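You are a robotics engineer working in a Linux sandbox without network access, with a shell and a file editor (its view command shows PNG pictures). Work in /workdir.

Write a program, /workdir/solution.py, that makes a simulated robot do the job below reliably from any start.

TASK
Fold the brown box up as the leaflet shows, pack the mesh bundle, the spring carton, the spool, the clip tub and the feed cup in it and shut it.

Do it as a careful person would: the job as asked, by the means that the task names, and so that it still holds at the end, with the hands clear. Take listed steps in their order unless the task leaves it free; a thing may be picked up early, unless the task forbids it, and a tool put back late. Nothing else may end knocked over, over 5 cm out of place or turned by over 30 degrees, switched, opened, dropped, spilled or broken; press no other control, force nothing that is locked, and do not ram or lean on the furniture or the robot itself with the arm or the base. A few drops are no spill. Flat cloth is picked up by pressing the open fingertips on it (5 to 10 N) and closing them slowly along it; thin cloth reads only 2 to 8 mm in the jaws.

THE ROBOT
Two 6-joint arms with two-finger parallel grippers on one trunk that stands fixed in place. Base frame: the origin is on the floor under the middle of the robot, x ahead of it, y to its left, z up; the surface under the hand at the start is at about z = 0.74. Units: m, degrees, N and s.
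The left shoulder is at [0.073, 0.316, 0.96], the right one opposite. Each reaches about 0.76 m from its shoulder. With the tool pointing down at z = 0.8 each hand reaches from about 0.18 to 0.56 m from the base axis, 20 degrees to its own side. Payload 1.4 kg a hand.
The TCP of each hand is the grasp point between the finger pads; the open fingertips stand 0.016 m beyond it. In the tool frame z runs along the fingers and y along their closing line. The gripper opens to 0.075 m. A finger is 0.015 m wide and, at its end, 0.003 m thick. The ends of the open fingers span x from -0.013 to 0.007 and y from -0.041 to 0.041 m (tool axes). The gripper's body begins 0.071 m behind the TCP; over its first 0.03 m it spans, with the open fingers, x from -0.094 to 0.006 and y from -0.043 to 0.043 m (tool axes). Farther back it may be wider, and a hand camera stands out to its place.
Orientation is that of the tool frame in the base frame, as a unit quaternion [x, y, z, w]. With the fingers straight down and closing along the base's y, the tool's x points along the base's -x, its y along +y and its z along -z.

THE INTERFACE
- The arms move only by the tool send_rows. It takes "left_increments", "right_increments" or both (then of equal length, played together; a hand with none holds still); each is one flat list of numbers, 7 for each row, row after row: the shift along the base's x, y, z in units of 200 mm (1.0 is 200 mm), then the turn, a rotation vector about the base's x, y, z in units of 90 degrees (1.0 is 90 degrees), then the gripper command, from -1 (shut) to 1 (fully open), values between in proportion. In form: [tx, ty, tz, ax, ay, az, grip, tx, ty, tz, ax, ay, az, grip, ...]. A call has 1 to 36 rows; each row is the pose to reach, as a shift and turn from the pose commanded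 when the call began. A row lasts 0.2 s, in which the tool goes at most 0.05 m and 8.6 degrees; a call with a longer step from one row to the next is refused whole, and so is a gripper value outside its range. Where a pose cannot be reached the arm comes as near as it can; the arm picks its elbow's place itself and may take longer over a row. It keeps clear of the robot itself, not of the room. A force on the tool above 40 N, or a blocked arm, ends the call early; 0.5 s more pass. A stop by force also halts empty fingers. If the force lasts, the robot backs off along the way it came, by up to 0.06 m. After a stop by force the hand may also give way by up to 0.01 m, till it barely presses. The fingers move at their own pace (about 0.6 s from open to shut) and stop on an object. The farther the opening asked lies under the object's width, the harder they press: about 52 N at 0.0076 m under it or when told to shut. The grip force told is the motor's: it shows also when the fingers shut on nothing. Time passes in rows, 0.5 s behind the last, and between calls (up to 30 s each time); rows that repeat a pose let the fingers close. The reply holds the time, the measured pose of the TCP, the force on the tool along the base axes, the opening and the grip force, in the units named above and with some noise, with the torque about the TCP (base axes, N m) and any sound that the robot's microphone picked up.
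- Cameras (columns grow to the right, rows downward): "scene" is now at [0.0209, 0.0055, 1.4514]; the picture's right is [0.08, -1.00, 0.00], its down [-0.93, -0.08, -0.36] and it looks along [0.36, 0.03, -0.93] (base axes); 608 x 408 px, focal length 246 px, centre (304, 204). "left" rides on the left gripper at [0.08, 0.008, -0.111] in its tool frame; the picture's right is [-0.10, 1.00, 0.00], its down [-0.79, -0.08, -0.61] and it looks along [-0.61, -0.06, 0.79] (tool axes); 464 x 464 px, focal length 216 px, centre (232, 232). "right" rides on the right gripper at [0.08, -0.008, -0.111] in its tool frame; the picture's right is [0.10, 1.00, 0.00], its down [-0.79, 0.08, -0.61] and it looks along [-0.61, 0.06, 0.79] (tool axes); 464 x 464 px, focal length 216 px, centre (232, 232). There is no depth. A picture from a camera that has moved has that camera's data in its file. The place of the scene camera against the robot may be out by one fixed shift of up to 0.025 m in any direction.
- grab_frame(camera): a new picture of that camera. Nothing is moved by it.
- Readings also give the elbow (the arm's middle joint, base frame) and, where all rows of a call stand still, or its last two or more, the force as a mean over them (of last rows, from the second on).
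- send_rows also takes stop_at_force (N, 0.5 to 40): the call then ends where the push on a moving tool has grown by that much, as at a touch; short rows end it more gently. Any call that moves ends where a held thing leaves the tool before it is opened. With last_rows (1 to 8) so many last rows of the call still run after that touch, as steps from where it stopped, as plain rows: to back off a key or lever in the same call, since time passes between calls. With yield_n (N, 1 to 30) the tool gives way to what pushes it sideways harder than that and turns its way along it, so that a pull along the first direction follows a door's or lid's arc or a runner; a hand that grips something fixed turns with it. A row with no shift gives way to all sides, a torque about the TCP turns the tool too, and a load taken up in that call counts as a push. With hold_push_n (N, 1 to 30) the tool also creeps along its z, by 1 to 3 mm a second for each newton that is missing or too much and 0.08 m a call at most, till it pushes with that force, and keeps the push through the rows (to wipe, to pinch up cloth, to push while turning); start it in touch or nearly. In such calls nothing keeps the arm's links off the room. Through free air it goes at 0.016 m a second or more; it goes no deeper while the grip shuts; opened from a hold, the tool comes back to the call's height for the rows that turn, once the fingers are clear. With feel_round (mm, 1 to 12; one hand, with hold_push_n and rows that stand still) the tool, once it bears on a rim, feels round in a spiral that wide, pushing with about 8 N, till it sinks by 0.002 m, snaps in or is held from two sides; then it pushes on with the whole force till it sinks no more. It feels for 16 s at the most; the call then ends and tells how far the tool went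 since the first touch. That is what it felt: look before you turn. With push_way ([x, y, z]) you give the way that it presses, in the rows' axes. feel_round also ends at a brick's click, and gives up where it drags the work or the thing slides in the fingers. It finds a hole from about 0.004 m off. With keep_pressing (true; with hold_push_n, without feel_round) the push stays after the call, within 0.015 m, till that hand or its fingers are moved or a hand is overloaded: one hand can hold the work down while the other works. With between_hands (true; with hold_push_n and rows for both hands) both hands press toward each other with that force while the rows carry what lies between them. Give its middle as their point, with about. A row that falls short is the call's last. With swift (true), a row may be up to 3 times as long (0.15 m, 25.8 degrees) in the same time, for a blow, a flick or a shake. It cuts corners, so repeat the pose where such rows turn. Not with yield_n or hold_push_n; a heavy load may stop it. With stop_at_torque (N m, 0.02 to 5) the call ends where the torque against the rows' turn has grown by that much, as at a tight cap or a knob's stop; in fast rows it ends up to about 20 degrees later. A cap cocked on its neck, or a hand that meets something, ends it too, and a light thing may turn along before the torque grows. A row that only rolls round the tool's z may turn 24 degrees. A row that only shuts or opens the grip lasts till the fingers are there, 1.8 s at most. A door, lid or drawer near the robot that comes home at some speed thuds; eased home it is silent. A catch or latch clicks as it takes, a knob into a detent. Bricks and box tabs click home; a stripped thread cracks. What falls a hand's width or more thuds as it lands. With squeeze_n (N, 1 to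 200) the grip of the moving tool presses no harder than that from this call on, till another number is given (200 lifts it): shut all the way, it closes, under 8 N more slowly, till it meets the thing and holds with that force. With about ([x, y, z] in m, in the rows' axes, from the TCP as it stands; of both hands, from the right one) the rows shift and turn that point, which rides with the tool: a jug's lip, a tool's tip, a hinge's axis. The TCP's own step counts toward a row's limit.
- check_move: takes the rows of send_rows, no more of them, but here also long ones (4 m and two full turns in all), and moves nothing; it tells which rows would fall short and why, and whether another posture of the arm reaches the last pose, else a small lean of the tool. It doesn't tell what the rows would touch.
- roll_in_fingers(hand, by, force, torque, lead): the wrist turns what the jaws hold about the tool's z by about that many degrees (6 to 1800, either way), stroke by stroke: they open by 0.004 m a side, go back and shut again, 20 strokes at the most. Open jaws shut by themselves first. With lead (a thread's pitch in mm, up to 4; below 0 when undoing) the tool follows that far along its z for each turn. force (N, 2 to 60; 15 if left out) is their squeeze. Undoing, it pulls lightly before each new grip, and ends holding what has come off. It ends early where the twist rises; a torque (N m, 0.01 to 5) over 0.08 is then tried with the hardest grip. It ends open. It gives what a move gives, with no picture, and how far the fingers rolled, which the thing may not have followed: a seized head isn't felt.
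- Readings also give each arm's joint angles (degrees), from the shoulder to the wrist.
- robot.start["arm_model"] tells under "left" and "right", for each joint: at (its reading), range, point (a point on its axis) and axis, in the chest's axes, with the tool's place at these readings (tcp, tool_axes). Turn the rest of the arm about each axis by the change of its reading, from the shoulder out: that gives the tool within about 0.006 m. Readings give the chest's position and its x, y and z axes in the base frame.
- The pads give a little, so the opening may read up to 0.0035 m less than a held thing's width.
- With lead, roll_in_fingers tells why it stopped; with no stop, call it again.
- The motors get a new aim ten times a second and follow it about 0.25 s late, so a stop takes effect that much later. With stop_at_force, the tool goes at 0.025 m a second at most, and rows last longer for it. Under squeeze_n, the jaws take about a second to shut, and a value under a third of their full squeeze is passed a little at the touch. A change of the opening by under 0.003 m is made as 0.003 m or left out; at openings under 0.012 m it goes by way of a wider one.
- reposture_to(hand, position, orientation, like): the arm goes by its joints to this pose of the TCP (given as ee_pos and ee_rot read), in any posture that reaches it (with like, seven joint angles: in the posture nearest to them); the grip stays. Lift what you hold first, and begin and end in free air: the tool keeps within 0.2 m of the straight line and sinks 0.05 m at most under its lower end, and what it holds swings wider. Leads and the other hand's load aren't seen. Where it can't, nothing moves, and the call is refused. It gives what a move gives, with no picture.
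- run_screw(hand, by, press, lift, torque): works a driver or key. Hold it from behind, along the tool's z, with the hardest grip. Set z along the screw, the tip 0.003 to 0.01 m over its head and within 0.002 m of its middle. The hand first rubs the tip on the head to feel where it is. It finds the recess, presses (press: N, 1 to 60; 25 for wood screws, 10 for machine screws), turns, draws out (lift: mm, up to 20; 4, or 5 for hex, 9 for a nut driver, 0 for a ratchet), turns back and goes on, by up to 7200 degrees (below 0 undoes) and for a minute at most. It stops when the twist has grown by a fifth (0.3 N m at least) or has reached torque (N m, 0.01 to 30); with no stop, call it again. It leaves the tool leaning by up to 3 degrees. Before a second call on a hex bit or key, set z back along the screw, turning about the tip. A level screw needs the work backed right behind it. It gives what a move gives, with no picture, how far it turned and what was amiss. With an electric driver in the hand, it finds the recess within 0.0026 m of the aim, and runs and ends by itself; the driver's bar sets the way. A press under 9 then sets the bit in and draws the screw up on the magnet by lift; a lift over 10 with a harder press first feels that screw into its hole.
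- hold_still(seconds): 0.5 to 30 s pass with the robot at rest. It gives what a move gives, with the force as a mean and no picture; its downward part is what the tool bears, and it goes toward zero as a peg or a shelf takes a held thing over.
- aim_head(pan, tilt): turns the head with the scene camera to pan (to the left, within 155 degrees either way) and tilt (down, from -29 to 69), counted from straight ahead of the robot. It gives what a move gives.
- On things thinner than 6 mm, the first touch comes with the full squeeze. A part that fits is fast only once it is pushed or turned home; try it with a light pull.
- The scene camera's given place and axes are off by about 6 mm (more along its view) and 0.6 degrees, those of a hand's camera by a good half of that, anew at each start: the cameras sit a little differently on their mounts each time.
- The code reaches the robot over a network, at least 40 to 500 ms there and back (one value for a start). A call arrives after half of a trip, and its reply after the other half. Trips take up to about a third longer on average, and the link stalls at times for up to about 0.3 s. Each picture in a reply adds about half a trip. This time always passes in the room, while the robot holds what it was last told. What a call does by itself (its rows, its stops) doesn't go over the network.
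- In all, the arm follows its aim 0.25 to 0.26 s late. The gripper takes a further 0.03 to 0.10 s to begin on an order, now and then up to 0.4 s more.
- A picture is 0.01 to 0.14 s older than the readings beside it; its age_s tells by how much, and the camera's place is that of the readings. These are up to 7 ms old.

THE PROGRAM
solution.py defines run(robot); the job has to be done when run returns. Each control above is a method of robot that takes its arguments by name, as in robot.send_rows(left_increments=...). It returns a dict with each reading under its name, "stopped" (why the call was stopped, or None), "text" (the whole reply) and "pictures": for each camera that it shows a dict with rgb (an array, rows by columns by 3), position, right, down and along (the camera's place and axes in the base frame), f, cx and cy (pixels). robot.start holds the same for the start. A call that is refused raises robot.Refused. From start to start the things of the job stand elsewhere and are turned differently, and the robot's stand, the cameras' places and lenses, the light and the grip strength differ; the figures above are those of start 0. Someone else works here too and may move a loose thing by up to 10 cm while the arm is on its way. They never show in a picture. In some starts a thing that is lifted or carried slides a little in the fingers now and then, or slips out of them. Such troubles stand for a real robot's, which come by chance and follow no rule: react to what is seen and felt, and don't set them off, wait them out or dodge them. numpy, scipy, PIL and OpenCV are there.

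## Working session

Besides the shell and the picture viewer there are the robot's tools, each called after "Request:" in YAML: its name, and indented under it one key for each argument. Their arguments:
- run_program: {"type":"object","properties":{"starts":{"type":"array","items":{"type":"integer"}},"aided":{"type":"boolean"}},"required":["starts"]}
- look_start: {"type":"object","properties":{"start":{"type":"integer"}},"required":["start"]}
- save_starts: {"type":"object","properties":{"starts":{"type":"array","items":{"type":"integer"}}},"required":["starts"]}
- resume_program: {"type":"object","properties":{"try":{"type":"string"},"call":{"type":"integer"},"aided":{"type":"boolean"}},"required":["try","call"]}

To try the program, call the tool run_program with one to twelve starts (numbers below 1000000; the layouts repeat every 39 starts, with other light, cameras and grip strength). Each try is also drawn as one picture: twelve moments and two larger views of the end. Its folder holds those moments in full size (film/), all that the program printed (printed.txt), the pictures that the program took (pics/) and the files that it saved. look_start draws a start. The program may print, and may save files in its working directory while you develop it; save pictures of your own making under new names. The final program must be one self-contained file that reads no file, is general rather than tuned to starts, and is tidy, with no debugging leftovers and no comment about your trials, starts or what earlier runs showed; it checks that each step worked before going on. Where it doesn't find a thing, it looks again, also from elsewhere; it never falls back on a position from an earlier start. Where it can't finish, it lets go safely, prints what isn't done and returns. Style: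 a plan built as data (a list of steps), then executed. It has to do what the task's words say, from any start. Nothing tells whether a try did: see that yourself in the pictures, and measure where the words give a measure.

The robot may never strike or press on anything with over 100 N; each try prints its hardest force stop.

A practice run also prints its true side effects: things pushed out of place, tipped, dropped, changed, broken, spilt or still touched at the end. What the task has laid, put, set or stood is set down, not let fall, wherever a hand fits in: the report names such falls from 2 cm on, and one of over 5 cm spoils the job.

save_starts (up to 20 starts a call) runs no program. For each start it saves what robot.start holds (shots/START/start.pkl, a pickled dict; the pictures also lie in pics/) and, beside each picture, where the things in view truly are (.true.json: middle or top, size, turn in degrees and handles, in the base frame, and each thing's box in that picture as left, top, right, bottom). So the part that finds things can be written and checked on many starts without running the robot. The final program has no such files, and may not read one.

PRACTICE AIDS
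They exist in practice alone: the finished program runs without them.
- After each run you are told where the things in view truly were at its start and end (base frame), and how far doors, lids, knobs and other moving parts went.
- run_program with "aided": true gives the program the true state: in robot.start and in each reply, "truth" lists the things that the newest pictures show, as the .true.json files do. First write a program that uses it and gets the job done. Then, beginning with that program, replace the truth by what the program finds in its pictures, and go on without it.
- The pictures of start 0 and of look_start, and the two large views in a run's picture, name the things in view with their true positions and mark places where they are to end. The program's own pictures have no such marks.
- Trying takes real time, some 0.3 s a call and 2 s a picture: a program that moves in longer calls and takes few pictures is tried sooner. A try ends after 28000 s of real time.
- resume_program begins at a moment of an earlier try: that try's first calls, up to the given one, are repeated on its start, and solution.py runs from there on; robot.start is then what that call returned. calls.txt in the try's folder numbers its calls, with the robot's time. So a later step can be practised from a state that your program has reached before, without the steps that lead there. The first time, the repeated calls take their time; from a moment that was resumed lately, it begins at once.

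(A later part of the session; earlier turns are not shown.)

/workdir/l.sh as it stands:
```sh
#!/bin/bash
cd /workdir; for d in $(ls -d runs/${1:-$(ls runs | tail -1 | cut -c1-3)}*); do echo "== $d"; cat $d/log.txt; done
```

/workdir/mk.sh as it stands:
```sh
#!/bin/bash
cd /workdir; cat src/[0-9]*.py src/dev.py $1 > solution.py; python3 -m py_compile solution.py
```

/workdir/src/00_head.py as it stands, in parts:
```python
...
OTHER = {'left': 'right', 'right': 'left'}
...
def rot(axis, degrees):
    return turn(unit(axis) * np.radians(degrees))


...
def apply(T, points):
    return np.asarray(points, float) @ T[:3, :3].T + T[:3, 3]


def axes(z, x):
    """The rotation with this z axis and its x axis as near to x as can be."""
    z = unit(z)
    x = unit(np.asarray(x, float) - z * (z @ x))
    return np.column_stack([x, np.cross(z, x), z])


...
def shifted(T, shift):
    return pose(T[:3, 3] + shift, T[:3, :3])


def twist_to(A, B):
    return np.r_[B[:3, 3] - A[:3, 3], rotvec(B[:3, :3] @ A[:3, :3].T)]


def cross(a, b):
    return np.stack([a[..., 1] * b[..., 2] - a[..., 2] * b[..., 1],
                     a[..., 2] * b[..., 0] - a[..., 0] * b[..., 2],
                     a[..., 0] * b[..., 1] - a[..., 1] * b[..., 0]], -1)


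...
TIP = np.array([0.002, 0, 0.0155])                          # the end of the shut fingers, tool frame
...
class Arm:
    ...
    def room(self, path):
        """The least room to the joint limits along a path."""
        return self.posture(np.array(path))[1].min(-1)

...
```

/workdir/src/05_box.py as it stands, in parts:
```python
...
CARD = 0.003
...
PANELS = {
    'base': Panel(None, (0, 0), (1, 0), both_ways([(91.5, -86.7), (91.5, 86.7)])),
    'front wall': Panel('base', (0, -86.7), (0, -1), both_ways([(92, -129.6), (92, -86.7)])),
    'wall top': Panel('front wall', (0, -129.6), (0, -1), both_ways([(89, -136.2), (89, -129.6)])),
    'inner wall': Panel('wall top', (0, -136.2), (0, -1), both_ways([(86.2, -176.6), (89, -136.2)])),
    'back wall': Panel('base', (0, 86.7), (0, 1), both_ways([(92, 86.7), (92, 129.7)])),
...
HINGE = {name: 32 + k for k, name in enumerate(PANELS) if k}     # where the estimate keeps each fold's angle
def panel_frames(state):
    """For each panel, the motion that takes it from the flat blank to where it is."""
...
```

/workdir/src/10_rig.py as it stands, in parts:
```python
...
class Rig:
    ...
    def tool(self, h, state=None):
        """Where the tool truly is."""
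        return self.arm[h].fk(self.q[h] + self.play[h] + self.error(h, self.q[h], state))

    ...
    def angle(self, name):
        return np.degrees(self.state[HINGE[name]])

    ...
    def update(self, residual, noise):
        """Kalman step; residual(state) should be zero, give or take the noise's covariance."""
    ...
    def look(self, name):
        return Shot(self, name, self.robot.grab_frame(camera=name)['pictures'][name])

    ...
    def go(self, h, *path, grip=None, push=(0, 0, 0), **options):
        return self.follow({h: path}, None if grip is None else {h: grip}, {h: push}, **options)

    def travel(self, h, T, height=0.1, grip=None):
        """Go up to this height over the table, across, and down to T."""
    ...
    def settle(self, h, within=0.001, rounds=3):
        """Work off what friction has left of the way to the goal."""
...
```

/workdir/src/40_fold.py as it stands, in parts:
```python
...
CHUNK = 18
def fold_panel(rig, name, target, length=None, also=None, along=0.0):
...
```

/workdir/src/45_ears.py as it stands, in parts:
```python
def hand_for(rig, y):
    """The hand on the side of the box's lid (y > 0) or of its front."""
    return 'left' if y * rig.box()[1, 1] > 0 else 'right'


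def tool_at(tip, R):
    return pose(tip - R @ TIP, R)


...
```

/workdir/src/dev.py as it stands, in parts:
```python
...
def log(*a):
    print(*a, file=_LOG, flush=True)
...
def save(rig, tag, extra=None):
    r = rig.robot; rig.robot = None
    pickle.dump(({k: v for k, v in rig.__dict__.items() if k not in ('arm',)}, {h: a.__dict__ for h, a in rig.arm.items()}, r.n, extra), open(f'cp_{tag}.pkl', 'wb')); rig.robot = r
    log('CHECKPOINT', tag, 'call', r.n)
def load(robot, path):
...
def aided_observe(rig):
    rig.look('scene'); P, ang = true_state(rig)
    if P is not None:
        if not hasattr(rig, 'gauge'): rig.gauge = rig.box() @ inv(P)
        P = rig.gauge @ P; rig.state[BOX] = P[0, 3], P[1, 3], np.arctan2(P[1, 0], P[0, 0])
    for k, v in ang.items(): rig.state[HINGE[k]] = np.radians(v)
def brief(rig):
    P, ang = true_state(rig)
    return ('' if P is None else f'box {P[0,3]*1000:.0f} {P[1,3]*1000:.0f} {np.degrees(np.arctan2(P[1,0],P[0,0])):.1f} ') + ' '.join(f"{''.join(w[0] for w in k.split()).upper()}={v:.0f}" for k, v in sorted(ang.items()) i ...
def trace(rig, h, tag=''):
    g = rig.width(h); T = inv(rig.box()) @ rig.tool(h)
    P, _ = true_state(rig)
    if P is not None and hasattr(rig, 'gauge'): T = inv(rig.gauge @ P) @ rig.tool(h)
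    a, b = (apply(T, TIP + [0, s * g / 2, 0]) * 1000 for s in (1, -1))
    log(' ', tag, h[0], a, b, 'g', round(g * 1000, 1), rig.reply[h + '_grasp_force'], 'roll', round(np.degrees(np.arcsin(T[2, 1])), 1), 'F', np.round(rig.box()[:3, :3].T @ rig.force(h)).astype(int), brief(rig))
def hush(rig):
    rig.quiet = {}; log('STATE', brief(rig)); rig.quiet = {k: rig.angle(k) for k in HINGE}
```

```bash
cd /workdir; cat src/20_see.py; ls runs/048_start25 runs/048_start25/pics | head -30; cat m.py; ls start0/pics
```

```text
# ---------------------------------------------------------------- seeing the blank

OUTLINE = MM * np.array([
    (0, -176.6), (33, -176.6), (35, -179.5), (65, -179.5), (67, -176.6), (86.2, -176.6), (88.9, -138.8),
    (94.7, -138.2), (122.8, -138.2), (133, -118.1), (132.9, -83.4), (134.7, -83.4), (134.7, 83.8), (132.8, 83.8),
    (132.8, 114.4), (122.7, 134.6), (95.2, 134.6), (87.1, 136), (98, 139.9), (107.8, 150), (114.9, 160.9),
    (122, 175), (122, 272.7), (87.2, 286.3), (81.6, 294.3), (70.5, 327.4), (0, 327.4)])


class Shot:
    """A picture and the readings that go with it."""

    def __init__(self, rig, name, picture):
        self.name, self.rgb = name, picture['rgb']
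        self.f, self.centre = picture['f'], np.array([picture['cx'], picture['cy']]) - 0.5
        self.given = pose(picture['position'], axes(picture['along'], picture['right']))
        if name in HANDS:
            self.q, self.play, self.width = rig.q[name], rig.play[name], rig.width(name)
        soft = cv2.GaussianBlur(self.rgb.astype('f4'), (0, 0), 0.7) + 4
        self.warmth = (soft[..., 0] - soft[..., 2]) / (soft[..., 0] + soft[..., 2])
        self.light = soft.mean(2)

    def project(self, camera, points):
        local = apply(inv(camera), points)
        return self.centre + self.f * local[..., :2] / np.maximum(local[..., 2:], 1e-3)

    def sample(self, image, pixels, outside=np.nan):
        return map_coordinates(image, [pixels[..., 1], pixels[..., 0]], order=1, cval=outside)


def outline_samples():
    points, normals = [], []
    for a, b in zip(OUTLINE[:-1], OUTLINE[1:]):
        length = np.linalg.norm(b - a)
        if length > 0.012:
            d = (b - a) / length
            for t in np.arange(0.003, length - 0.0029, 0.004):
                for s in (1, -1):
                    points.append([s * (a + t * d)[0], (a + t * d)[1], 0.003])
                    normals.append([s * d[1], -d[0], 0])
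    return np.array(points), np.array(normals)


def match_blank(shot, camera, centre, yaws, reach):
    """The blank's pose within reach of centre that best covers the card-coloured ground."""
    cell = 0.004
    half = int((reach + 0.38) / cell)
    grid = np.stack(np.meshgrid(*[np.arange(-half, half + 1) * cell] * 2, indexing='ij'), -1)
    pixels = shot.project(camera, np.concatenate([grid + centre[:2], np.full(grid.shape[:2] + (1,), TABLE)], -1))
    warmth, light = shot.sample(shot.warmth, pixels), shot.sample(shot.light, pixels, 0)
    card = (warmth > 0.13) & (warmth < 0.5)
    if card.sum() < 200:
        return None, 0
    ground = np.where(card, 1, np.where((warmth < 0.13) & (light > 0.45 * np.median(light[card])), -1, 0)).astype('f4')
    size, best = int(0.38 / cell), (0, None)
    shape = np.vstack([OUTLINE, OUTLINE[::-1] * [-1, 1]])
    for yaw in yaws:
        inside = np.zeros((2 * size + 1,) * 2, 'u1')
        corners = (shape @ turn(yaw * Z)[:2, :2].T / cell + size)[:, ::-1]
        cv2.fillPoly(inside, [np.round(corners * 16).astype('i4')], 1, shift=4)
        score = cv2.matchTemplate(ground, (2.0 * inside - cv2.dilate(inside, np.ones((17, 17)))).astype('f4'), cv2.TM_CCORR)
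        if score.max() > best[0]:
            place = (np.array(np.unravel_index(score.argmax(), score.shape)) - half + size) * cell + centre[:2]
            best = score.max(), np.r_[place, yaw]
    return best[1], best[0] * cell ** 2


def fit_blank(shot, camera, radii=(16, 10, 6, 4, 3, 3)):
    """Refine a camera's pose in the box frame on the flat blank's edge."""
    top, normals = outline_samples()
    first, prior = camera, np.diag([0.015 ** -2] * 3 + [0.05 ** -2] * 3)
    for radius in radii:
        points = top.copy()
        points[((camera[:3, 3] - top) * normals).sum(1) > 0, 2] = 0
        pixels = shot.project(camera, points)
        along = shot.project(camera, points + cross(normals, Z) * MM) - pixels
        across = np.c_[along[:, 1], -along[:, 0]] / np.linalg.norm(along, axis=1)[:, None]
        across *= np.sign(((shot.project(camera, points + normals * MM) - pixels) * across).sum(1))[:, None]
        steps = np.arange(-radius - 3, radius + 3.1, 0.5)
        line = pixels[:, None] + steps[None, :, None] * across[:, None]
        warmth, light = shot.sample(shot.warmth, line), shot.sample(shot.light, line, 0)
        edge = np.where((warmth[:, :-12] > 0.12) & (warmth[:, 12:] < 0.1) & (light[:, 12:] > 0.42 * light[:, :-12]),
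                        warmth[:, 4:-8] - warmth[:, 8:-4], 0)
        k = np.clip((edge * (1 - 0.3 * abs(steps[6:-6]) / radius)).argmax(1), 1, edge.shape[1] - 2)
        a, peak, b = (edge[np.arange(len(k)), k + d] for d in (-1, 0, 1))
        target = (pixels * across).sum(1) + steps[6:-6][k] + 0.5 * np.clip(0.5 * (a - b) / (a - 2 * peak + b - 1e-9), -1, 1)

        def misses(T):
            return (shot.project(T, points) * across).sum(1) - target
        for _ in range(4):
            miss = misses(camera)
            J = np.array([(misses(nudged(camera, 1e-5 * e)) - miss) / 1e-5 for e in np.eye(6)]).T
            weight = (peak > 0.06) / (1 + (miss / max(0.6, radius / 6)) ** 2) / max(1, radius / 4) ** 2
            info = J.T @ (J * weight[:, None]) + prior
            camera = nudged(camera, -np.linalg.solve(info, J.T @ (weight * miss) + prior @ twist_to(first, camera)))
    return camera, np.linalg.inv(info), int(((peak > 0.06) & (abs(miss) < 1)).sum())


def sight_blank(rig, name, coarse=False):
    """Take a picture of the flat blank and learn from it."""
    shot = rig.look(name)
    camera, box = rig.camera(shot), rig.state[BOX]
    if coarse:
        box, _ = match_blank(shot, camera, box, box[2] + np.radians(np.arange(-9, 10, 1.5)), 0.08)
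        if box is None:
            return 0
    seen, cov, count = fit_blank(shot, inv(pose([*box[:2], TABLE], turn(box[2] * Z))) @ camera)
    if count >= 90:
        rig.update(lambda s: twist_to(seen, inv(rig.box(s)) @ rig.camera(shot, s)),
                   cov + np.diag([0.0005 ** 2] * 3 + [0.002 ** 2] * 3))
    return count
runs/048_start25:
calls.txt
cp_inner2.pkl
film
film.png
log.txt
pics
printed.txt
solution.py

runs/048_start25/pics:
372_scene.json
372_scene.png
373_scene.json
373_scene.png
385_scene.json
385_scene.png
400_scene.json
400_scene.png
#!/usr/bin/env python3
"""m.py RUN cols scale name... : montage of a run's pictures (hand pictures turned 180)"""
import sys,glob,cv2,numpy as np
run=sorted(glob.glob(f'/workdir/runs/{sys.argv[1]}*'))[-1]; cols=int(sys.argv[2]); sc=float(sys.argv[3])
fs=[]
for n in sys.argv[4:]:
    crop=None
    if '@' in n: n,c=n.split('@'); crop=[int(x) for x in c.split(',')]
    fs+=[(f,crop) for f in sorted(glob.glob(f'{run}/pics/{n}*.png')) or sorted(glob.glob(f'{run}/{n}*.png')) or sorted(glob.glob(f'{run}/{n}*.jpg'))]
ims=[]
for f,c in fs:
    im=cv2.imread(f)
    if im.shape[:2]==(464,464): im=im[::-1,::-1]
    if c: im=im[c[1]:c[3],c[0]:c[2]]
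    im=cv2.resize(im,None,fx=sc,fy=sc,interpolation=cv2.INTER_CUBIC if sc>1 else cv2.INTER_AREA)
    cv2.putText(im,f.split('/')[-1][:-4],(3,14),0,0.5,(0,255,255),1); ims.append(im)
H=max(i.shape[0] for i in ims);W=max(i.shape[1] for i in ims)
o=np.zeros((H*(-(-len(ims)//cols)),W*min(cols,len(ims)),3),np.uint8)
for k,i in enumerate(ims): o[H*(k//cols):H*(k//cols)+i.shape[0],W*(k%cols):W*(k%cols)+i.shape[1]]=i
cv2.imwrite('/workdir/pics/m.png',o);print(o.shape)
000_left.json
000_left.png
000_right.json
000_right.png
000_scene.json
000_scene.png
```

View /workdir/start0/pics/000_scene.png

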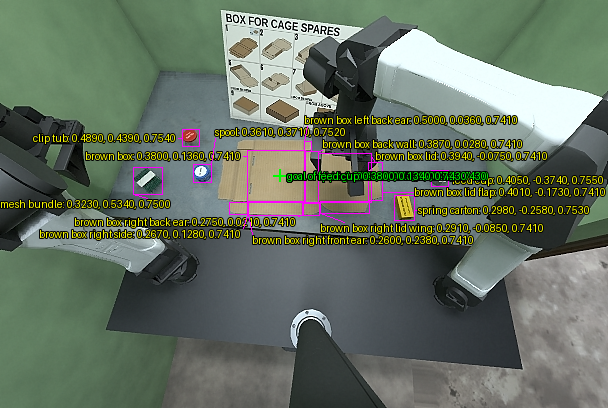

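```bash
cd /workdir; ./l.sh; ls runs/048_start25/film; ./m.py 048 1 3 400_scene@170,110,470,260
```

```text
== runs/048_start25
STATE box 385 105 -178.8 LFE=69 LF=89 RFE=68 RLW=75 RS=70 WT=19
wall top left -1 28.524088337182377
  close l [  12.9 -174.9   -1.1] [  11.6 -105.5    0.4] g 69.4 8.8 roll -1.3 F [ 1 -3 25] box 385 107 -178.8 IW=0 WT=19
   plan 27 40.0 85 51.4 48.9
  [13. 66.  4. 15.] l [  12.4 -168.1   15.4] [  11.2 -106.8    1.2] g 63.0 6.9 roll 13.0 F [ 1 -2 28] box 385 106 -178.7 IW=8 WT=37
  [29. 58.  3. 15.] l [  12.2 -154.3   27.9] [  11.  -106.1    1.4] g 55.0 2.5 roll 28.7 F [ 2 -2 26] box 385 106 -178.7 IW=12 WT=56
  [40. 51.  2. 15.] l [  11.6 -144.3   32.4] [  10.6 -108.     1.1] g 48.0 1.4 roll 40.8 F [ 2 -2 22] box 385 106 -178.7 IW=12 WT=71
  rest box 385 106 -178.7 IW=1 WT=34
  close l [  26.1 -164.5   -1. ] [  24.  -106.4    0.6] g 58.2 5.3 roll -1.6 F [ 2 -1 23] box 386 110 -178.7 IW=3 WT=40
   plan 29 9.600000000000001 71 49.6 47.8
  [17. 45.  0. 12.] l [  25.8 -145.    13.8] [  23.9 -103.3    1.3] g 43.5 0.1 roll 16.6 F [ 2 -4 28] box 386 110 -178.7 IW=10 WT=72
  [40. 14.  0. 12.] l [  24.2 -112.9   10.1] [  23.7 -101.5    0.4] g 15.0 0.1 roll 40.2 F [ 1 -3 25] box 386 110 -178.7 IW=7 LFE=85 RFE=85 WT=134
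  [40.  7.  0. 12.] l [  24.6 -111.     7.8] [  24.4 -105.8    3.1] g 7.0 14.7 roll 41.8 F [ 1 -4 24] box 386 110 -178.7 IW=-4 LFE=87 RFE=87 WT=148
CHECKPOINT inner2 call 342
STATE box 386 108 -178.7 LFE=70 LS=67 LF=89 RFE=69 RLW=75 RS=70 WT=78
00_600s.png
01_600s.png
02_600s.png
03_600s.png
04_600s.png
05_600s.png
06_623s.png
07_623s.png
08_652s.png
09_652s.png
10_652s.png
11_652s.png
(450, 900, 3)
```

View /workdir/pics/m.png

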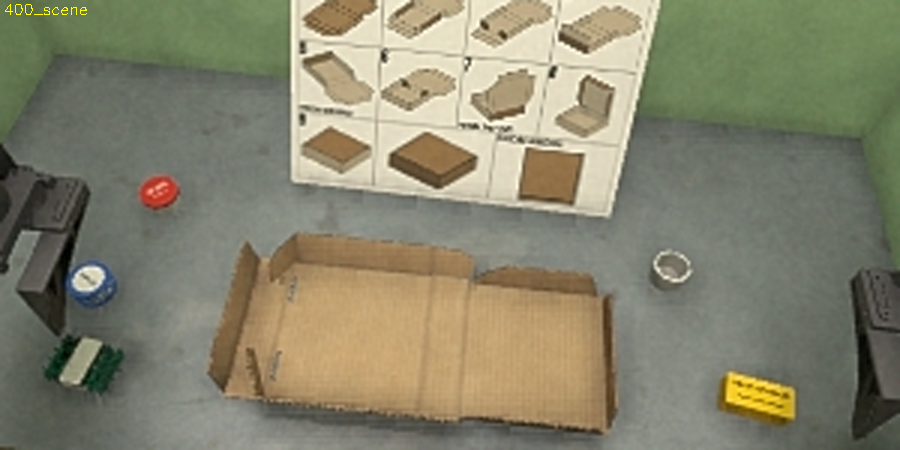

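```bash
cd /workdir; cat > e.py <<'EOF'
def hold_base(rig, h, y, lean, force=26):
    box = rig.box()
    R = box[:3, :3] @ rot(X, -lean * np.sign(y)) @ axes(-Z, np.sign(y) * Y)
    T = tool_at(apply(box, [0, y, 0]), R)
    log('hold room', rig.arm[h].room([T]))
    rig.travel(h, shifted(T, 0.012 * Z), 0.09, 0.075)
    rig.go(h, T, T, push=[np.zeros(3), -force * Z], step=0.006)

def run(robot):
    global CHUNK; CHUNK=18
    rig = load(robot,'046*/cp_inner.pkl'); aided_observe(rig); hush(rig); rig.quiet.update({'wall top':0,'inner wall':-2})
    fold_panel(rig,'wall top',95,0.047,'inner wall',0.022); aided_observe(rig)
    hold_base(rig, hand_for(rig, 1), 0.04, 30); aided_observe(rig)
    save(rig,'held'); hush(rig); rig.look('right'); rig.look('left')
EOF
./mk.sh e.py; grep CHECK runs/046*/log.txt
```

```text
CHECKPOINT inner call 314
```

Request:
resume_program:
  try: "046_start25"
  call: 314
  aided: true

```text
start 25: the program ran to its end; ended at 661 s after 31 calls; force stops 0; side effects: spares is still touched; picture: runs/049_start25/film.png
truly, at the start (base frame, m): brown box middle [0.378, 0.141, 0.741], turned -178.0 degrees; mesh bundle middle [0.301, 0.398, 0.75], turned -98.0 degrees; brown box inside top [0.379, 0.139, 0.743], turned -178.0 degrees; spring carton middle [0.365, -0.343, 0.753], turned -99.0 degrees; spool middle [0.402, 0.428, 0.752], turned 62.0 degrees; clip tub middle [0.54, 0.387, 0.754], turned -44.0 degrees; feed cup middle [0.518, -0.258, 0.755], turned 28.0 degrees; brown box wall top middle [0.375, 0.274, 0.741], turned to -0.0 degrees (shut 90.0, open 0.0); brown box inner wall middle [0.374, 0.299, 0.741], turned to 0.0 degrees (shut 90.0, open 0.0); brown box front wall middle [0.376, 0.249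, 0.741], turned to -0.0 degrees (shut 90.0, open 0.0); brown box right front ear middle [0.263, 0.248, 0.741], turned to -0.0 degrees (shut 90.0, open 0.0); brown box right side middle [0.265, 0.138, 0.741], turned to 0.0 degrees (shut 90.0, open 0.0); brown box left front ear middle [0.488, 0.254, 0.741], turned to -0.0 degrees (shut 90.0, open 0.0); brown box left side middle [0.492, 0.144, 0.741], turned to 0.0 degrees (shut 90.0, open 0.0); brown box lid flap middle [0.387, -0.169, 0.741], turned to 0.0 degrees (shut 90.0, open 0.0); brown box back wall middle [0.381, 0.033, 0.741], turned to -0.0 degrees (shut 90.0, open 0.0)
truly, at the end (base frame, m): brown box middle [0.386, 0.108, 0.741], turned -179.0 degrees; mesh bundle middle [0.301, 0.398, 0.75], turned -98.0 degrees; brown box inside top [0.386, 0.107, 0.743], turned -179.0 degrees; spool middle [0.402, 0.428, 0.752], turned 62.0 degrees; clip tub middle [0.54, 0.387, 0.754], turned -44.0 degrees; brown box back wall middle [0.388, 0.0, 0.741], turned to 0.2 degrees (shut 90.0, open 0.0); brown box inner wall middle [0.382, 0.255, 0.764], turned to 0.9 degrees (shut 90.0, open 0.0); brown box wall top middle [0.383, 0.24, 0.744], turned to 52.3 degrees (shut 90.0, open 0.0); brown box front wall middle [0.383, 0.217, 0.742], turned to 0.0 degrees (shut 90.0, open 0.0); brown box right front ear middle [0.308, 0.2, 0.77], turned to 68.0 degrees (shut 90.0, open 0.0); brown box right side middle [0.287, 0.106, 0.762], turned to 69.5 degrees (shut 90.0, open 0.0); brown box left side middle [0.486, 0.111, 0.761], turned to 67.5 degrees (shut 90.0, open 0.0); brown box right back ear middle [0.289, -0.001, 0.761], turned to -0.4 degrees (shut 90.0, open 0.0); brown box left front ear middle [0.46, 0.203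, 0.771], turned to 69.0 degrees (shut 90.0, open 0.0); brown box left back ear middle [0.488, 0.003, 0.761], turned to 0.2 degrees (shut 90.0, open 0.0); brown box lid middle [0.391, -0.103, 0.741], turned to -0.1 degrees (shut 90.0, open 0.0)
truly, parts that move: brown box wall top turns from 90 (shut) to 0 (open) degrees: -0 at the start, -0 to 94.2 on the way, 52.3 at the end; brown box inner wall turns from 90 (shut) to 0 (open) degrees: 0 at the start, 0 to 12 on the way, 0.9 at the end; brown box front wall turns from 90 (shut) to 0 (open) degrees: -0 at the start, -0.1 to 0.1 on the way, 0 at the end; brown box right front ear turns from 90 (shut) to 0 (open) degrees: -0 at the start, -0 to 68.2 on the way, 68 at the end; brown box right side turns from 90 (shut) to 0 (open) degrees: 0 at the start, 0 to 69.5 on the way, 69.5 at the end; brown box left front ear turns from 90 (shut) to 0 (open) degrees: -0 at the start, -0 to 69.1 on the way, 69 at the end; brown box left side turns from 90 (shut) to 0 (open) degrees: 0 at the start, 0 to 67.5 on the way, 67.5 at the end; brown box lid flap turns from 90 (shut) to 0 (open) degrees: 0 at the start, 0 to 89.4 on the way, 89.4 at the end
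```

```bash
cd /workdir; ./l.sh; ls runs/049*/pics
```

```text
== runs/049_start25
STATE box 385 105 -178.8 LFE=69 LF=89 RFE=68 RLW=75 RS=70 WT=19
wall top left -1 28.524088337182377
  close l [  16.1 -175.1   -1.1] [  15.  -105.7    0.4] g 69.4 11.9 roll -1.3 F [ 2 -3 25] box 385 106 -178.8 IW=0 WT=19
   plan 27 40.0 85 51.4 51.4
  [26. 60.  2. 15.] l [  16.4 -157.2   25.8] [  14.8 -105.4    1.4] g 57.3 0.4 roll 25.3 F [ 2 -2 26] box 385 106 -178.9 IW=12 WT=52
  [40. 51. -0. 15.] l [  15.5 -145.5   33.9] [  14.5 -107.5    1.1] g 50.2 2.4 roll 40.7 F [ 2 -2 24] box 385 106 -178.9 IW=12 WT=68
  rest box 385 106 -178.9 IW=1 WT=32
  close l [  19.7 -167.3   -1.3] [  17.6 -104.7    0.3] g 62.7 7.0 roll -1.5 F [ 2 -1 26] box 386 108 -178.8 IW=2 WT=36
   plan 25 38.400000000000006 100 40.0 39.5
  [26. 50.  1. 15.] l [  19.1 -143.4   21.6] [  17.2 -100.6    1.3] g 47.4 0.0 roll 25.3 F [ 1 -2 27] box 386 108 -178.7 IW=11 WT=76
  [38. 42.  0. 12.] l [  18.3 -132.2   26.3] [  16.9 -100.2    0.8] g 41.0 0.1 roll 38.5 F [ 0  0 23] box 386 109 -178.7 IW=8 WT=94
  [38. 43.  0. 12.] l [  18.3 -132.2   26.4] [  16.9 -100.1    0.9] g 41.0 0.0 roll 38.5 F [-2  0 23] box 386 109 -178.7 IW=8 WT=94
hold room 59.63511012731769
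CHECKPOINT held call 343
STATE box 386 108 -178.7 LFE=69 LS=68 LF=89 RFE=68 RLW=75 RS=70 WT=52
372_scene.json
372_scene.png
373_scene.json
373_scene.png
384_scene.json
384_scene.png
398_scene.json
398_scene.png
401_scene.json
401_scene.png
402_right.json
402_right.png
403_left.json
403_left.png
```

```bash
cd /workdir; cat > src/50_front.py <<'EOF'


def hold_base(rig, h, y, lean, force=26):
    box = rig.box()
    R = box[:3, :3] @ rot(X, -lean * np.sign(y)) @ axes(-Z, np.sign(y) * Y)
    T = tool_at(apply(box, [0, y, 0]), R)
    rig.travel(h, shifted(T, 0.012 * Z), 0.09, 0.075)
    rig.go(h, T, T, push=[np.zeros(3), -force * Z], step=0.006)


def roll_front(rig):
    h, box, state = hand_for(rig, -1), rig.box(), rig.state.copy()
    out, axis = -box[:3, 1], -box[:3, 0]
    way = -np.sign(axis[0])
    first = rig.angle('wall top')

    def stage(wall, top, inner, lean, opening=None, force=3):
        state[[HINGE[n] for n in ('front wall', 'wall top', 'inner wall')]] = np.radians([wall, top, inner])
        frame = panel_frames(state)['inner wall']
        tip = apply(frame, [0, -0.166, -0.001])
        line = rot(axis, lean) @ out
        if opening is None:
            opening = (apply(box, [0, -0.0885, 0]) - tip) @ out / (line @ out)
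        push = force * frame[:3, 2]
        return tool_at(tip + opening / 2 * line, rot(axis, lean) @ axes(-Z, way * axis)), opening, np.r_[push, np.cross(-opening / 2 * line, push)]

    steps = [stage(0, first - 14, 0, -45, 0, 0)]
    steps += [stage(w, first + 12, 3, np.interp(w, [0, 90], [-45, -35]), np.interp(w, [0, 15, 60], [0, 0.01, 0.05]), 2.5) for w in np.linspace(0, 90, 7)]
    steps += [stage(90, t, 5, -32, None, 4) for t in (78, 92)]
    steps += [stage(90, 92, i, np.interp(i, [0, 60], [-30, 0]), None, 5) for i in np.linspace(15, 85, 6)]
    log('room', rig.arm[h].room([s[0] for s in steps]))
    rig.travel(h, shifted(steps[0][0], 0.03 * out), 0.09, 0.0)
    rig.go(h, steps[0][0], step=0.01); trace(rig, h, 'start')
    for k, (T, opening, push) in enumerate(steps[1:]):
        stopped = rig.go(h, T, grip=opening, push=push, step=0.01, rest=1, loose=True)
        trace(rig, h, f'{k} miss {np.round(box[:3,:3].T @ twist_to(rig.tool(h), T)[:3] * 1000)} want {opening*1000:.0f}')
        if k % 3 == 0: rig.look(OTHER[h])
        if stopped: break
    for w in (0.009, 0.005):
        rig.go(h, rig.goal[h], grip=w, rest=3, loose=True); trace(rig, h, 'shut')
EOF
cat > e.py <<'EOF'
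def run(robot):
    rig = load(robot,'049*/cp_held.pkl'); aided_observe(rig); hush(rig); rig.quiet.update({'wall top':0,'inner wall':-2})
    roll_front(rig); rig.look('right'); rig.look('scene')
EOF
./mk.sh e.py; ./m.py 049 3 0.8 401 402 403
```

```text
(371, 1458, 3)
```

Request:
resume_program:
  try: "049_start25"
  call: 343
  aided: true

```text
start 25: the program ran to its end; ended at 686 s after 27 calls; force stops 0; side effects: spares is still touched; spares inner is still touched; picture: runs/050_start25/film.png
truly, at the start (base frame, m): brown box middle [0.378, 0.141, 0.741], turned -178.0 degrees; mesh bundle middle [0.301, 0.398, 0.75], turned -98.0 degrees; brown box inside top [0.379, 0.139, 0.743], turned -178.0 degrees; spring carton middle [0.365, -0.343, 0.753], turned -99.0 degrees; spool middle [0.402, 0.428, 0.752], turned 62.0 degrees; clip tub middle [0.54, 0.387, 0.754], turned -44.0 degrees; feed cup middle [0.518, -0.258, 0.755], turned 28.0 degrees; brown box wall top middle [0.375, 0.274, 0.741], turned to -0.0 degrees (shut 90.0, open 0.0); brown box inner wall middle [0.374, 0.299, 0.741], turned to 0.0 degrees (shut 90.0, open 0.0); brown box front wall middle [0.376, 0.249, 0.741], turned to -0.0 degrees (shut 90.0, open 0.0); brown box right front ear middle [0.263, 0.248, 0.741], turned to -0.0 degrees (shut 90.0, open 0.0); brown box right side middle [0.265, 0.138, 0.741], turned to 0.0 degrees (shut 90.0, open 0.0); brown box left front ear middle [0.488, 0.254, 0.741], turned to -0.0 degrees (shut 90.0, open 0.0); brown box left side middle [0.492, 0.144, 0.741], turned to 0.0 degrees (shut 90.0, open 0.0); brown box lid flap middle [0.387, -0.169, 0.741], turned to 0.0 degrees (shut 90.0, open 0.0); brown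 box back wall middle [0.381, 0.033, 0.741], turned to -0.0 degrees (shut 90.0, open 0.0)
truly, at the end (base frame, m): brown box middle [0.386, 0.108, 0.741], turned -179.0 degrees; mesh bundle middle [0.301, 0.398, 0.75], turned -98.0 degrees; brown box inside top [0.386, 0.107, 0.743], turned -179.0 degrees; spool middle [0.402, 0.428, 0.752], turned 62.0 degrees; clip tub middle [0.54, 0.387, 0.754], turned -44.0 degrees; brown box inner wall middle [0.383, 0.215, 0.758], turned to -2.1 degrees (shut 90.0, open 0.0); brown box front wall middle [0.383, 0.217, 0.741], turned to -0.2 degrees (shut 90.0, open 0.0); brown box wall top middle [0.383, 0.235, 0.743], turned to 146.4 degrees (shut 90.0, open 0.0); brown box back wall middle [0.388, 0.0, 0.741], turned to 0.2 degrees (shut 90.0, open 0.0); brown box left front ear middle [0.461, 0.195, 0.773], turned to 87.2 degrees (shut 90.0, open 0.0); brown box right front ear middle [0.309, 0.191, 0.772], turned to 87.2 degrees (shut 90.0, open 0.0); brown box right side middle [0.286, 0.106, 0.761], turned to 67.1 degrees (shut 90.0, open 0.0); brown box left side middle [0.487, 0.111, 0.761], turned to 63.7 degrees (shut 90.0, open 0.0); brown box right back ear middle [0.288, -0.002, 0.761], turned to -0.4 degrees (shut 90.0, open 0.0); brown box left back ear middle [0.489, 0.003, 0.761], turned to 0.2 degrees (shut 90.0, open 0.0); brown box lid middle [0.391, -0.103, 0.742], turned to -0.2 degrees (shut 90.0, open 0.0)
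truly, parts that move: brown box wall top turns from 90 (shut) to 0 (open) degrees: -0 at the start, -0 to 158 on the way, 146.4 at the end; brown box inner wall turns from 90 (shut) to 0 (open) degrees: 0 at the start, -2.1 to 12 on the way, -2.1 at the end; brown box front wall turns from 90 (shut) to 0 (open) degrees: -0 at the start, -0.2 to 9.4 on the way, -0.2 at the end; brown box right front ear turns from 90 (shut) to 0 (open) degrees: -0 at the start, -0 to 98.6 on the way, 87.2 at the end; brown box right side turns from 90 (shut) to 0 (open) degrees: 0 at the start, 0 to 69.5 on the way, 67.1 at the end; brown box left front ear turns from 90 (shut) to 0 (open) degrees: -0 at the start, -0 to 98.4 on the way, 87.2 at the end; brown box left side turns from 90 (shut) to 0 (open) degrees: 0 at the start, 0 to 67.5 on the way, 63.7 at the end; brown box lid flap turns from 90 (shut) to 0 (open) degrees: 0 at the start, 0 to 89.4 on the way, 89.4 at the end
```

```bash
cd /workdir; ./l.sh; ./m.py 050 4 0.7 '*_right' '*_scene@150,80,450,300'
```

```text
== runs/050_start25
STATE box 386 108 -178.7 LFE=69 LS=68 RFE=68 RS=70 WT=52
room 41.870242385514544
  start l [  -0.1 -154.8   15.3] [  -0.1 -154.8   15.3] g 0.0 39.2 roll -46.4 F [ 1  0 -1] box 386 108 -178.7 IW=1 WT=52
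  0 miss [ 0. -7.  6.] want 0 l [  -0.3 -138.4   28.9] [  -0.3 -138.4   28.9] g 0.0 39.0 roll -47.2 F [-3 -4 -2] box 386 108 -178.7 FW=8 IW=2 WT=66
  1 miss [ 1. -6.  8.] want 10 l [  -1.  -136.    33.6] [  -1.2 -129.1   40.7] g 9.9 0.1 roll -45.8 F [-3 -3 -2] box 386 108 -178.7 FW=9 IW=4 WT=81
  2 miss [ 1. -7.  6.] want 23 l [  -0.5 -131.4   38.3] [  -1.2 -114.8   54.2] g 23.0 0.5 roll -43.8 F [-3 -4  0] box 386 108 -178.7 FW=3 IW=5 WT=82
  3 miss [ 1. -4.  8.] want 37 l [  -0.7 -129.9   34.8] [  -1.8 -102.1   59.3] g 37.1 0.5 roll -41.2 F [-4 -5  0] box 386 108 -178.7 FW=3 IW=5 WT=84
  4 miss [1. 0. 9.] want 50 l [  -0.7 -127.9   28.9] [ -2.3 -88.6  60.1] g 50.2 0.5 roll -38.4 F [-3 -4  1] box 386 108 -178.7 FW=2 IW=5 WT=89
  5 miss [ 2.  6. 11.] want 50 l [  -1.1 -117.3   26.4] [ -2.4 -76.6  55.6] g 50.2 0.7 roll -35.6 F [-3 -5  1] box 386 108 -178.7 FW=3 IW=7 WT=110
  6 miss [ 2. 11. 13.] want 50 l [  -0.9 -107.6   19.6] [ -2.5 -65.3  46.4] g 50.2 0.9 roll -32.3 F [-2 -6  2] box 386 108 -178.7 FW=3 IW=7 LFE=87 RFE=87 WT=135
  7 miss [ 2. 14. 15.] want 44 l [  -1.2 -103.7   14.5] [ -2.5 -64.7  35.8] g 44.5 0.9 roll -28.6 F [-3 -5  3] box 386 108 -178.7 IW=7 LFE=93 RFE=93 WT=149
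  8 miss [ 2. 13. 10.] want 45 l [  -1.1 -102.8   10. ] [ -2.4 -63.8  31.5] g 44.5 0.7 roll -28.8 F [ 2 -5  8] box 386 108 -178.7 IW=8 LFE=98 RFE=99 WT=158
  9 miss [ 1. 12. 13.] want 41 l [  -1.1 -101.4    9.7] [ -2.2 -63.5  23.3] g 40.3 0.6 roll -19.7 F [ 2 -2  2] box 386 108 -178.7 IW=8 LFE=98 RFE=98 WT=158
  10 miss [ 1. 12. 12.] want 37 l [  -1.  -101.6   10.2] [ -2.  -66.1  18.4] g 36.5 0.1 roll -13.0 F [ 2 -2  3] box 386 108 -178.7 IW=7 LFE=97 RFE=98 WT=157
  11 miss [ 1. 12. 10.] want 32 l [  -1.2 -101.2   11. ] [ -2.  -70.   14.4] g 31.4 0.0 roll -6.2 F [ 4 -1  4] box 386 108 -178.7 IW=6 LFE=96 LS=65 RFE=97 RS=68 WT=157
  12 miss [ 0. 16.  7.] want 26 l [   0.3 -104.8   13.4] [ -0.2 -79.6  12.6] g 25.3 0.0 roll 1.7 F [ 3 -2  3] box 386 108 -178.7 IW=6 LFE=94 LS=64 RFE=94 RS=67 WT=152
  13 miss [-0. 15.  4.] want 19 l [   0.4 -104.6   13.3] [  0.  -85.2  12.3] g 19.5 0.0 roll 3.0 F [ 3 -1  3] box 386 108 -178.7 IW=6 LFE=95 LS=64 RFE=95 RS=67 WT=152
  14 miss [ 0. 12. -0.] want 12 l [  -0.2 -102.3   15.3] [ -0.5 -87.7  14.5] g 14.7 13.3 roll 3.0 F [-2  3  6] box 386 108 -178.7 IW=2 LFE=92 LS=64 RFE=92 RS=67 WT=152
  shut l [ -0.3 -99.7  17.1] [ -0.4 -86.3  16.6] g 13.4 21.2 roll 2.4 F [ 0 -3  8] box 386 108 -178.7 IW=2 LFE=90 LS=64 RFE=90 RS=67 WT=150
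  shut l [ -0.2 -98.9  21.2] [ -0.3 -88.7  20.7] g 10.2 31.6 roll 2.6 F [ 0 -1 11] box 386 108 -178.7 LFE=87 LS=64 RFE=87 RS=67 WT=146
(975, 1300, 3)
```

View /workdir/pics/m.png

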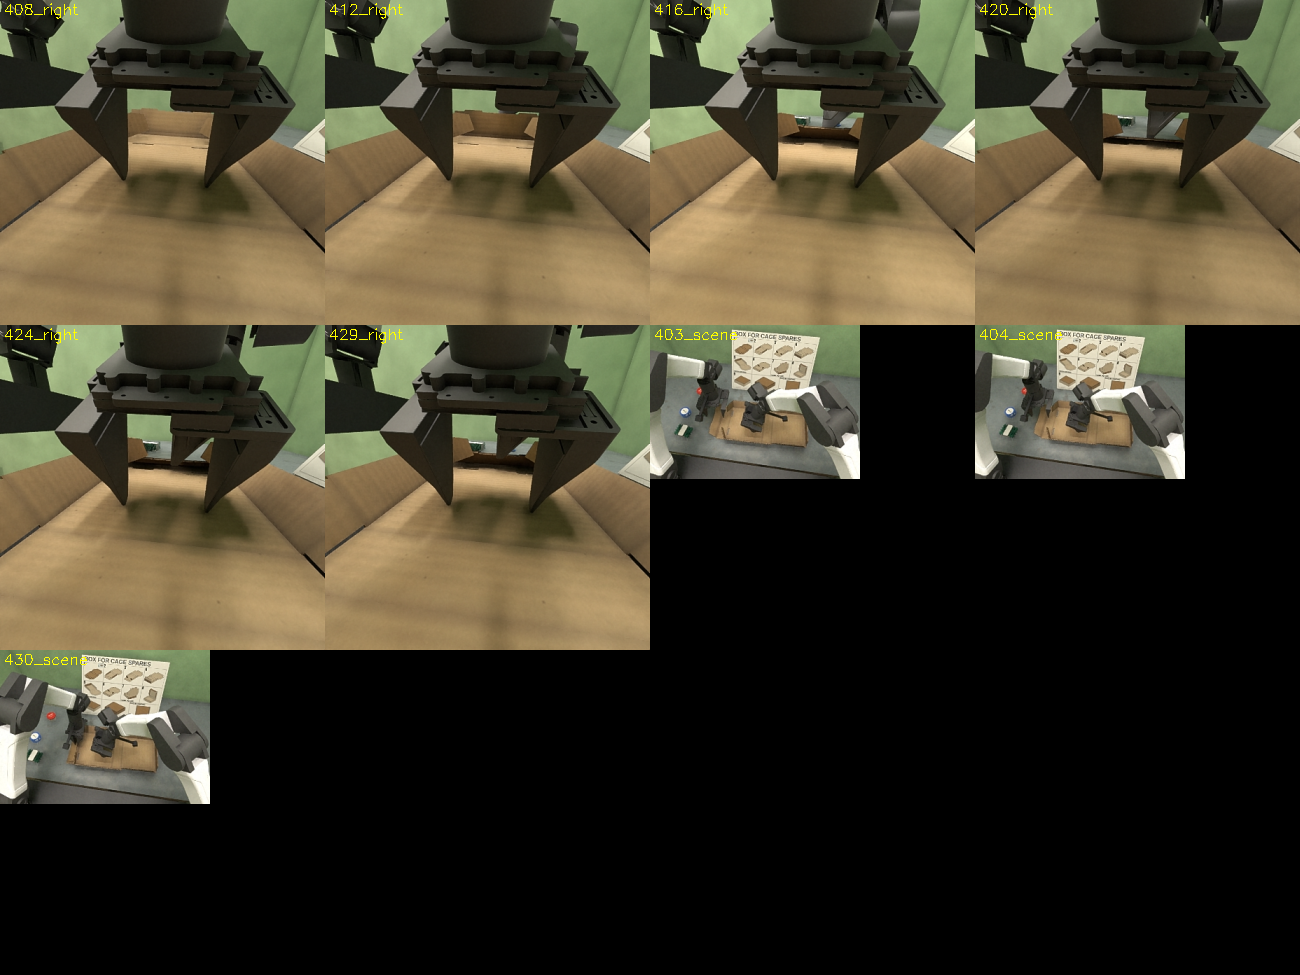

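```bash
cd /workdir
cat > src/50_front.py <<'EOF'


def hold_base(rig, h, y, lean, force=26):
    box = rig.box()
    R = box[:3, :3] @ rot(X, -lean * np.sign(y)) @ axes(-Z, np.sign(y) * Y)
    T = tool_at(apply(box, [0, y, 0]), R)
    rig.travel(h, shifted(T, 0.012 * Z), 0.09, 0.075)
    rig.go(h, T, T, push=[np.zeros(3), -force * Z], step=0.006)


def wrench_at(T, point, force):
    return np.r_[force, np.cross(point - apply(T, TIP), force)]


class Front:
    def __init__(self, rig):
        self.rig, self.hand, self.box = rig, hand_for(rig, -1), rig.box()
        self.out, self.axis = -self.box[:3, 1], -self.box[:3, 0]
        self.upright = axes(-Z, -np.sign(self.axis[0]) * self.axis)

    def frames(self, *angles):
        state = self.rig.state.copy()
        state[[HINGE[n] for n in ('front wall', 'wall top', 'inner wall')]] = np.radians(angles)
        return panel_frames(state)

    def tool(self, tip, lean, aside=0.0):
        R = rot(self.axis, lean)
        return tool_at(tip + aside * R @ self.out, R @ self.upright)

    def play(self, steps):
        rig, h = self.rig, self.hand
        for k, (T, opening, push) in enumerate(steps):
            stopped = rig.go(h, T, grip=opening, push=push, step=0.01, rest=1, loose=True)
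            trace(rig, h, f'{k} miss {np.round(self.box[:3,:3].T @ twist_to(rig.tool(h), T)[:3] * 1000)} want {opening*1000:.0f}')
            if stopped: return stopped

    def lift(self, target=50, most=14):
        rig, h, top = self.rig, self.hand, self.rig.angle('wall top')
        steps = []
        for wall in np.linspace(0, target, 6):
            lean = np.interp(wall, [0, target], [top - 90, min(most, top - 90 + target)])
            frames = self.frames(wall, lean + 90 - wall, 0)
            T = self.tool(apply(frames['inner wall'], [0, -0.146, CARD / 2]), lean)
            steps.append((T, 0.0, wrench_at(T, apply(frames['front wall'], PANELS['wall top'].crease), 4.5 * frames['front wall'][:3, 2] * (wall > 0))))
        T = steps[0][0]
        rig.travel(h, shifted(T, -0.05 * T[:3, 2]), 0.1, 0.03)
        rig.go(h, T, step=0.012); rig.settle(h); trace(rig, h, 'at')
        rig.go(h, T, grip=0.0, rest=4)
        self.play(steps)
        self.play([(steps[-2][0], 0.0, np.zeros(6)), (steps[-2][0], 0.045, np.zeros(6))])
        rig.go(h, shifted(rig.goal[h], 0.06 * Z))

    def roll(self):
        rig, h, first = self.rig, self.hand, self.rig.angle('front wall')
        steps = []
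        for wall in np.linspace(first - 8, 90, 6):
            frame, lean = self.frames(wall, 0, 0)['front wall'], np.interp(wall, [20, 75], [-48, -60])
            tip = apply(frame, [0, -0.121, -0.002])
            T = self.tool(tip, lean, -0.0375)
            steps.append((T, 0.075, wrench_at(T, tip, 5.0 * frame[:3, 2] * (wall > first))))
        rig.travel(h, shifted(steps[0][0], 0.04 * self.out + 0.012 * Z), 0.12, 0.075)
        rig.go(h, steps[0][0], step=0.01); trace(rig, h, 'start')
        self.play(steps[1:])
EOF
cat > e.py <<'EOF'
def run(robot):
    rig = load(robot,'049*/cp_held.pkl'); aided_observe(rig); hush(rig); rig.quiet.update({'wall top':0,'inner wall':-2})
    f = Front(rig); f.lift(); rig.look('right'); aided_observe(rig); log(brief(rig)); save(rig, 'lifted')
    f = Front(rig); f.roll(); rig.look('right'); rig.look('left'); save(rig, 'up')
EOF
./mk.sh e.py
```

```text
(no output)
```

Request:
resume_program:
  try: "049_start25"
  call: 343
  aided: true

```text
start 25: the program ran to its end; ended at 692 s after 27 calls; force stops 0; side effects: spares is still touched; spares front is still touched; picture: runs/051_start25/film.png
truly, at the start (base frame, m): brown box middle [0.378, 0.141, 0.741], turned -178.0 degrees; mesh bundle middle [0.301, 0.398, 0.75], turned -98.0 degrees; brown box inside top [0.379, 0.139, 0.743], turned -178.0 degrees; spring carton middle [0.365, -0.343, 0.753], turned -99.0 degrees; spool middle [0.402, 0.428, 0.752], turned 62.0 degrees; clip tub middle [0.54, 0.387, 0.754], turned -44.0 degrees; feed cup middle [0.518, -0.258, 0.755], turned 28.0 degrees; brown box wall top middle [0.375, 0.274, 0.741], turned to -0.0 degrees (shut 90.0, open 0.0); brown box inner wall middle [0.374, 0.299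, 0.741], turned to 0.0 degrees (shut 90.0, open 0.0); brown box front wall middle [0.376, 0.249, 0.741], turned to -0.0 degrees (shut 90.0, open 0.0); brown box right front ear middle [0.263, 0.248, 0.741], turned to -0.0 degrees (shut 90.0, open 0.0); brown box right side middle [0.265, 0.138, 0.741], turned to 0.0 degrees (shut 90.0, open 0.0); brown box left front ear middle [0.488, 0.254, 0.741], turned to -0.0 degrees (shut 90.0, open 0.0); brown box left side middle [0.492, 0.144, 0.741], turned to 0.0 degrees (shut 90.0, open 0.0); brown box lid flap middle [0.387, -0.169, 0.741], turned to 0.0 degrees (shut 90.0, open 0.0); brown box back wall middle [0.381, 0.033, 0.741], turned to -0.0 degrees (shut 90.0, open 0.0)
truly, at the end (base frame, m): brown box middle [0.386, 0.108, 0.741], turned -179.0 degrees; mesh bundle middle [0.301, 0.398, 0.75], turned -98.0 degrees; brown box inside top [0.386, 0.107, 0.743], turned -179.0 degrees; spring carton middle [0.365, -0.343, 0.753], turned -99.0 degrees; spool middle [0.402, 0.428, 0.752], turned 62.0 degrees; feed cup middle [0.518, -0.258, 0.755], turned 28.0 degrees; brown box inner wall middle [0.384, 0.213, 0.803], turned to 1.4 degrees (shut 90.0, open 0.0); brown box wall top middle [0.383, 0.22, 0.779], turned to 52.3 degrees (shut 90.0, open 0.0); brown box front wall middle [0.384, 0.208, 0.759], turned to 52.9 degrees (shut 90.0, open 0.0); brown box back wall middle [0.388, 0.0, 0.741], turned to 0.2 degrees (shut 90.0, open 0.0); brown box left front ear middle [0.46, 0.202, 0.771], turned to 70.7 degrees (shut 90.0, open 0.0); brown box right front ear middle [0.308, 0.198, 0.771], turned to 71.6 degrees (shut 90.0, open 0.0); brown box right side middle [0.286, 0.106, 0.762], turned to 67.8 degrees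 (shut 90.0, open 0.0); brown box left side middle [0.486, 0.111, 0.761], turned to 66.3 degrees (shut 90.0, open 0.0); brown box right back ear middle [0.289, -0.002, 0.761], turned to -0.4 degrees (shut 90.0, open 0.0); brown box left back ear middle [0.488, 0.003, 0.761], turned to 0.2 degrees (shut 90.0, open 0.0)
truly, parts that move: brown box wall top turns from 90 (shut) to 0 (open) degrees: -0 at the start, -0 to 64.6 on the way, 52.3 at the end; brown box inner wall turns from 90 (shut) to 0 (open) degrees: 0 at the start, -0.2 to 1.9 on the way, 1.4 at the end; brown box front wall turns from 90 (shut) to 0 (open) degrees: -0 at the start, -0 to 52.9 on the way, 52.9 at the end; brown box right front ear turns from 90 (shut) to 0 (open) degrees: -0 at the start, -0 to 71.6 on the way, 71.6 at the end; brown box right side turns from 90 (shut) to 0 (open) degrees: 0 at the start, 0 to 69.5 on the way, 67.8 at the end; brown box left front ear turns from 90 (shut) to 0 (open) degrees: -0 at the start, -0 to 70.7 on the way, 70.7 at the end; brown box left side turns from 90 (shut) to 0 (open) degrees: 0 at the start, 0 to 67.5 on the way, 66.3 at the end; brown box lid flap turns from 90 (shut) to 0 (open) degrees: 0 at the start, 0 to 0 on the way, 0 at the end
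```

```bash
cd /workdir; ./l.sh; ./m.py 051 3 0.8 '*_right' '*_left'
```

```text
== runs/051_start25
STATE box 386 108 -178.7 LFE=69 LS=68 RFE=68 RS=70 WT=52
  at l [   0.5 -151.9    6.2] [   0.6 -127.9   24.8] g 30.4 0.1 roll -37.6 F [-3  0 -3] box 386 108 -178.7 IW=1 WT=52
  0 miss [ 2.  0. -1.] want 0 l [  -1.7 -140.9   14.3] [  -1.7 -139.1   15.6] g 2.2 54.0 roll -37.4 F [ 2 -2  2] box 386 108 -178.7 IW=-0 WT=53
  1 miss [2. 1. 3.] want 0 l [  -2.1 -138.1   20.4] [  -2.1 -136.2   21.5] g 2.2 53.8 roll -28.3 F [-4 -5 -2] box 386 108 -178.7 FW=5 IW=-0 WT=57
  2 miss [2. 1. 5.] want 0 l [  -2.1 -134.    26.5] [  -2.1 -131.9   27.2] g 2.2 54.0 roll -18.3 F [-1 -4 -3] box 386 108 -178.7 FW=11 IW=-0 WT=61
  3 miss [2. 2. 6.] want 0 l [  -2.3 -129.    33.2] [  -2.3 -126.9   33.5] g 2.2 54.4 roll -7.9 F [ 1 -4 -5] box 386 108 -178.7 FW=19 IW=-0 WT=63
  4 miss [2. 1. 2.] want 0 l [  -2.7 -120.7   43. ] [  -2.7 -118.5   43. ] g 2.2 53.8 roll 1.6 F [ 4 -6 -1] box 386 108 -178.7 FW=34 IW=-0 WT=58
  5 miss [3. 1. 2.] want 0 l [  -2.9 -112.3   48.9] [  -2.9 -110.1   48.4] g 2.2 53.5 roll 12.0 F [ 4 -5 -1] box 386 108 -178.7 FW=43 IW=-0 WT=59
  0 miss [2. 3. 7.] want 0 l [  -2.6 -123.1   38.7] [  -2.6 -120.9   38.6] g 2.2 54.0 roll 2.8 F [-4 -1 -1] box 386 108 -178.7 FW=26 IW=2 WT=65
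  1 miss [ 1. -1.  7.] want 45 l [  -0.3 -140.3   38.7] [ -1.  -95.5  37.7] g 44.8 0.5 roll 1.3 F [-2  1 -1] box 386 108 -178.7 FW=19 IW=2 WT=55
box 386 108 -178.7 FW=18 IW=2 WT=52
CHECKPOINT lifted call 361
  start l [  -2.1 -122.4    0.6] [ -4.8 -73.3  56.7] g 74.6 0.0 roll -48.8 F [-2 -5  2] box 386 108 -178.7 FW=18 IW=1 WT=52
  0 miss [ 1. -9.  0.] want 75 l [   0.  -108.    12.8] [ -2.6 -62.5  72.2] g 74.9 1.5 roll -52.6 F [ 0 -2 -4] box 386 108 -178.7 FW=34 IW=1 WT=52
  1 miss [ 0. -8.  5.] want 75 l [  -0.1 -105.6   16.6] [ -0.9 -61.5  77.2] g 74.9 0.9 roll -54.0 F [ 4  0 -3] box 386 108 -178.7 FW=41 IW=1 WT=52
  2 miss [ 0. -4. 12.] want 75 l [   0.3 -103.2   17.2] [ -1.1 -61.9  79.7] g 74.9 1.2 roll -56.5 F [ 4  0 -3] box 386 108 -178.7 FW=42 IW=1 WT=52
  3 miss [ 0.  0. 14.] want 75 l [   0.5 -100.7   19.4] [ -1.  -61.3  83. ] g 74.9 1.3 roll -58.2 F [ 3 -3 -2] box 386 108 -178.7 FW=48 IW=1 WT=52
  4 miss [ 1.  6. 19.] want 75 l [ -0.5 -98.1  17.2] [ -2.3 -58.6  80.8] g 74.9 1.3 roll -58.1 F [ -3 -10  -3] box 386 108 -178.8 FW=53 IW=1 LFE=71 RFE=72 RS=68 WT=52
CHECKPOINT up call 370
(371, 1113, 3)
```

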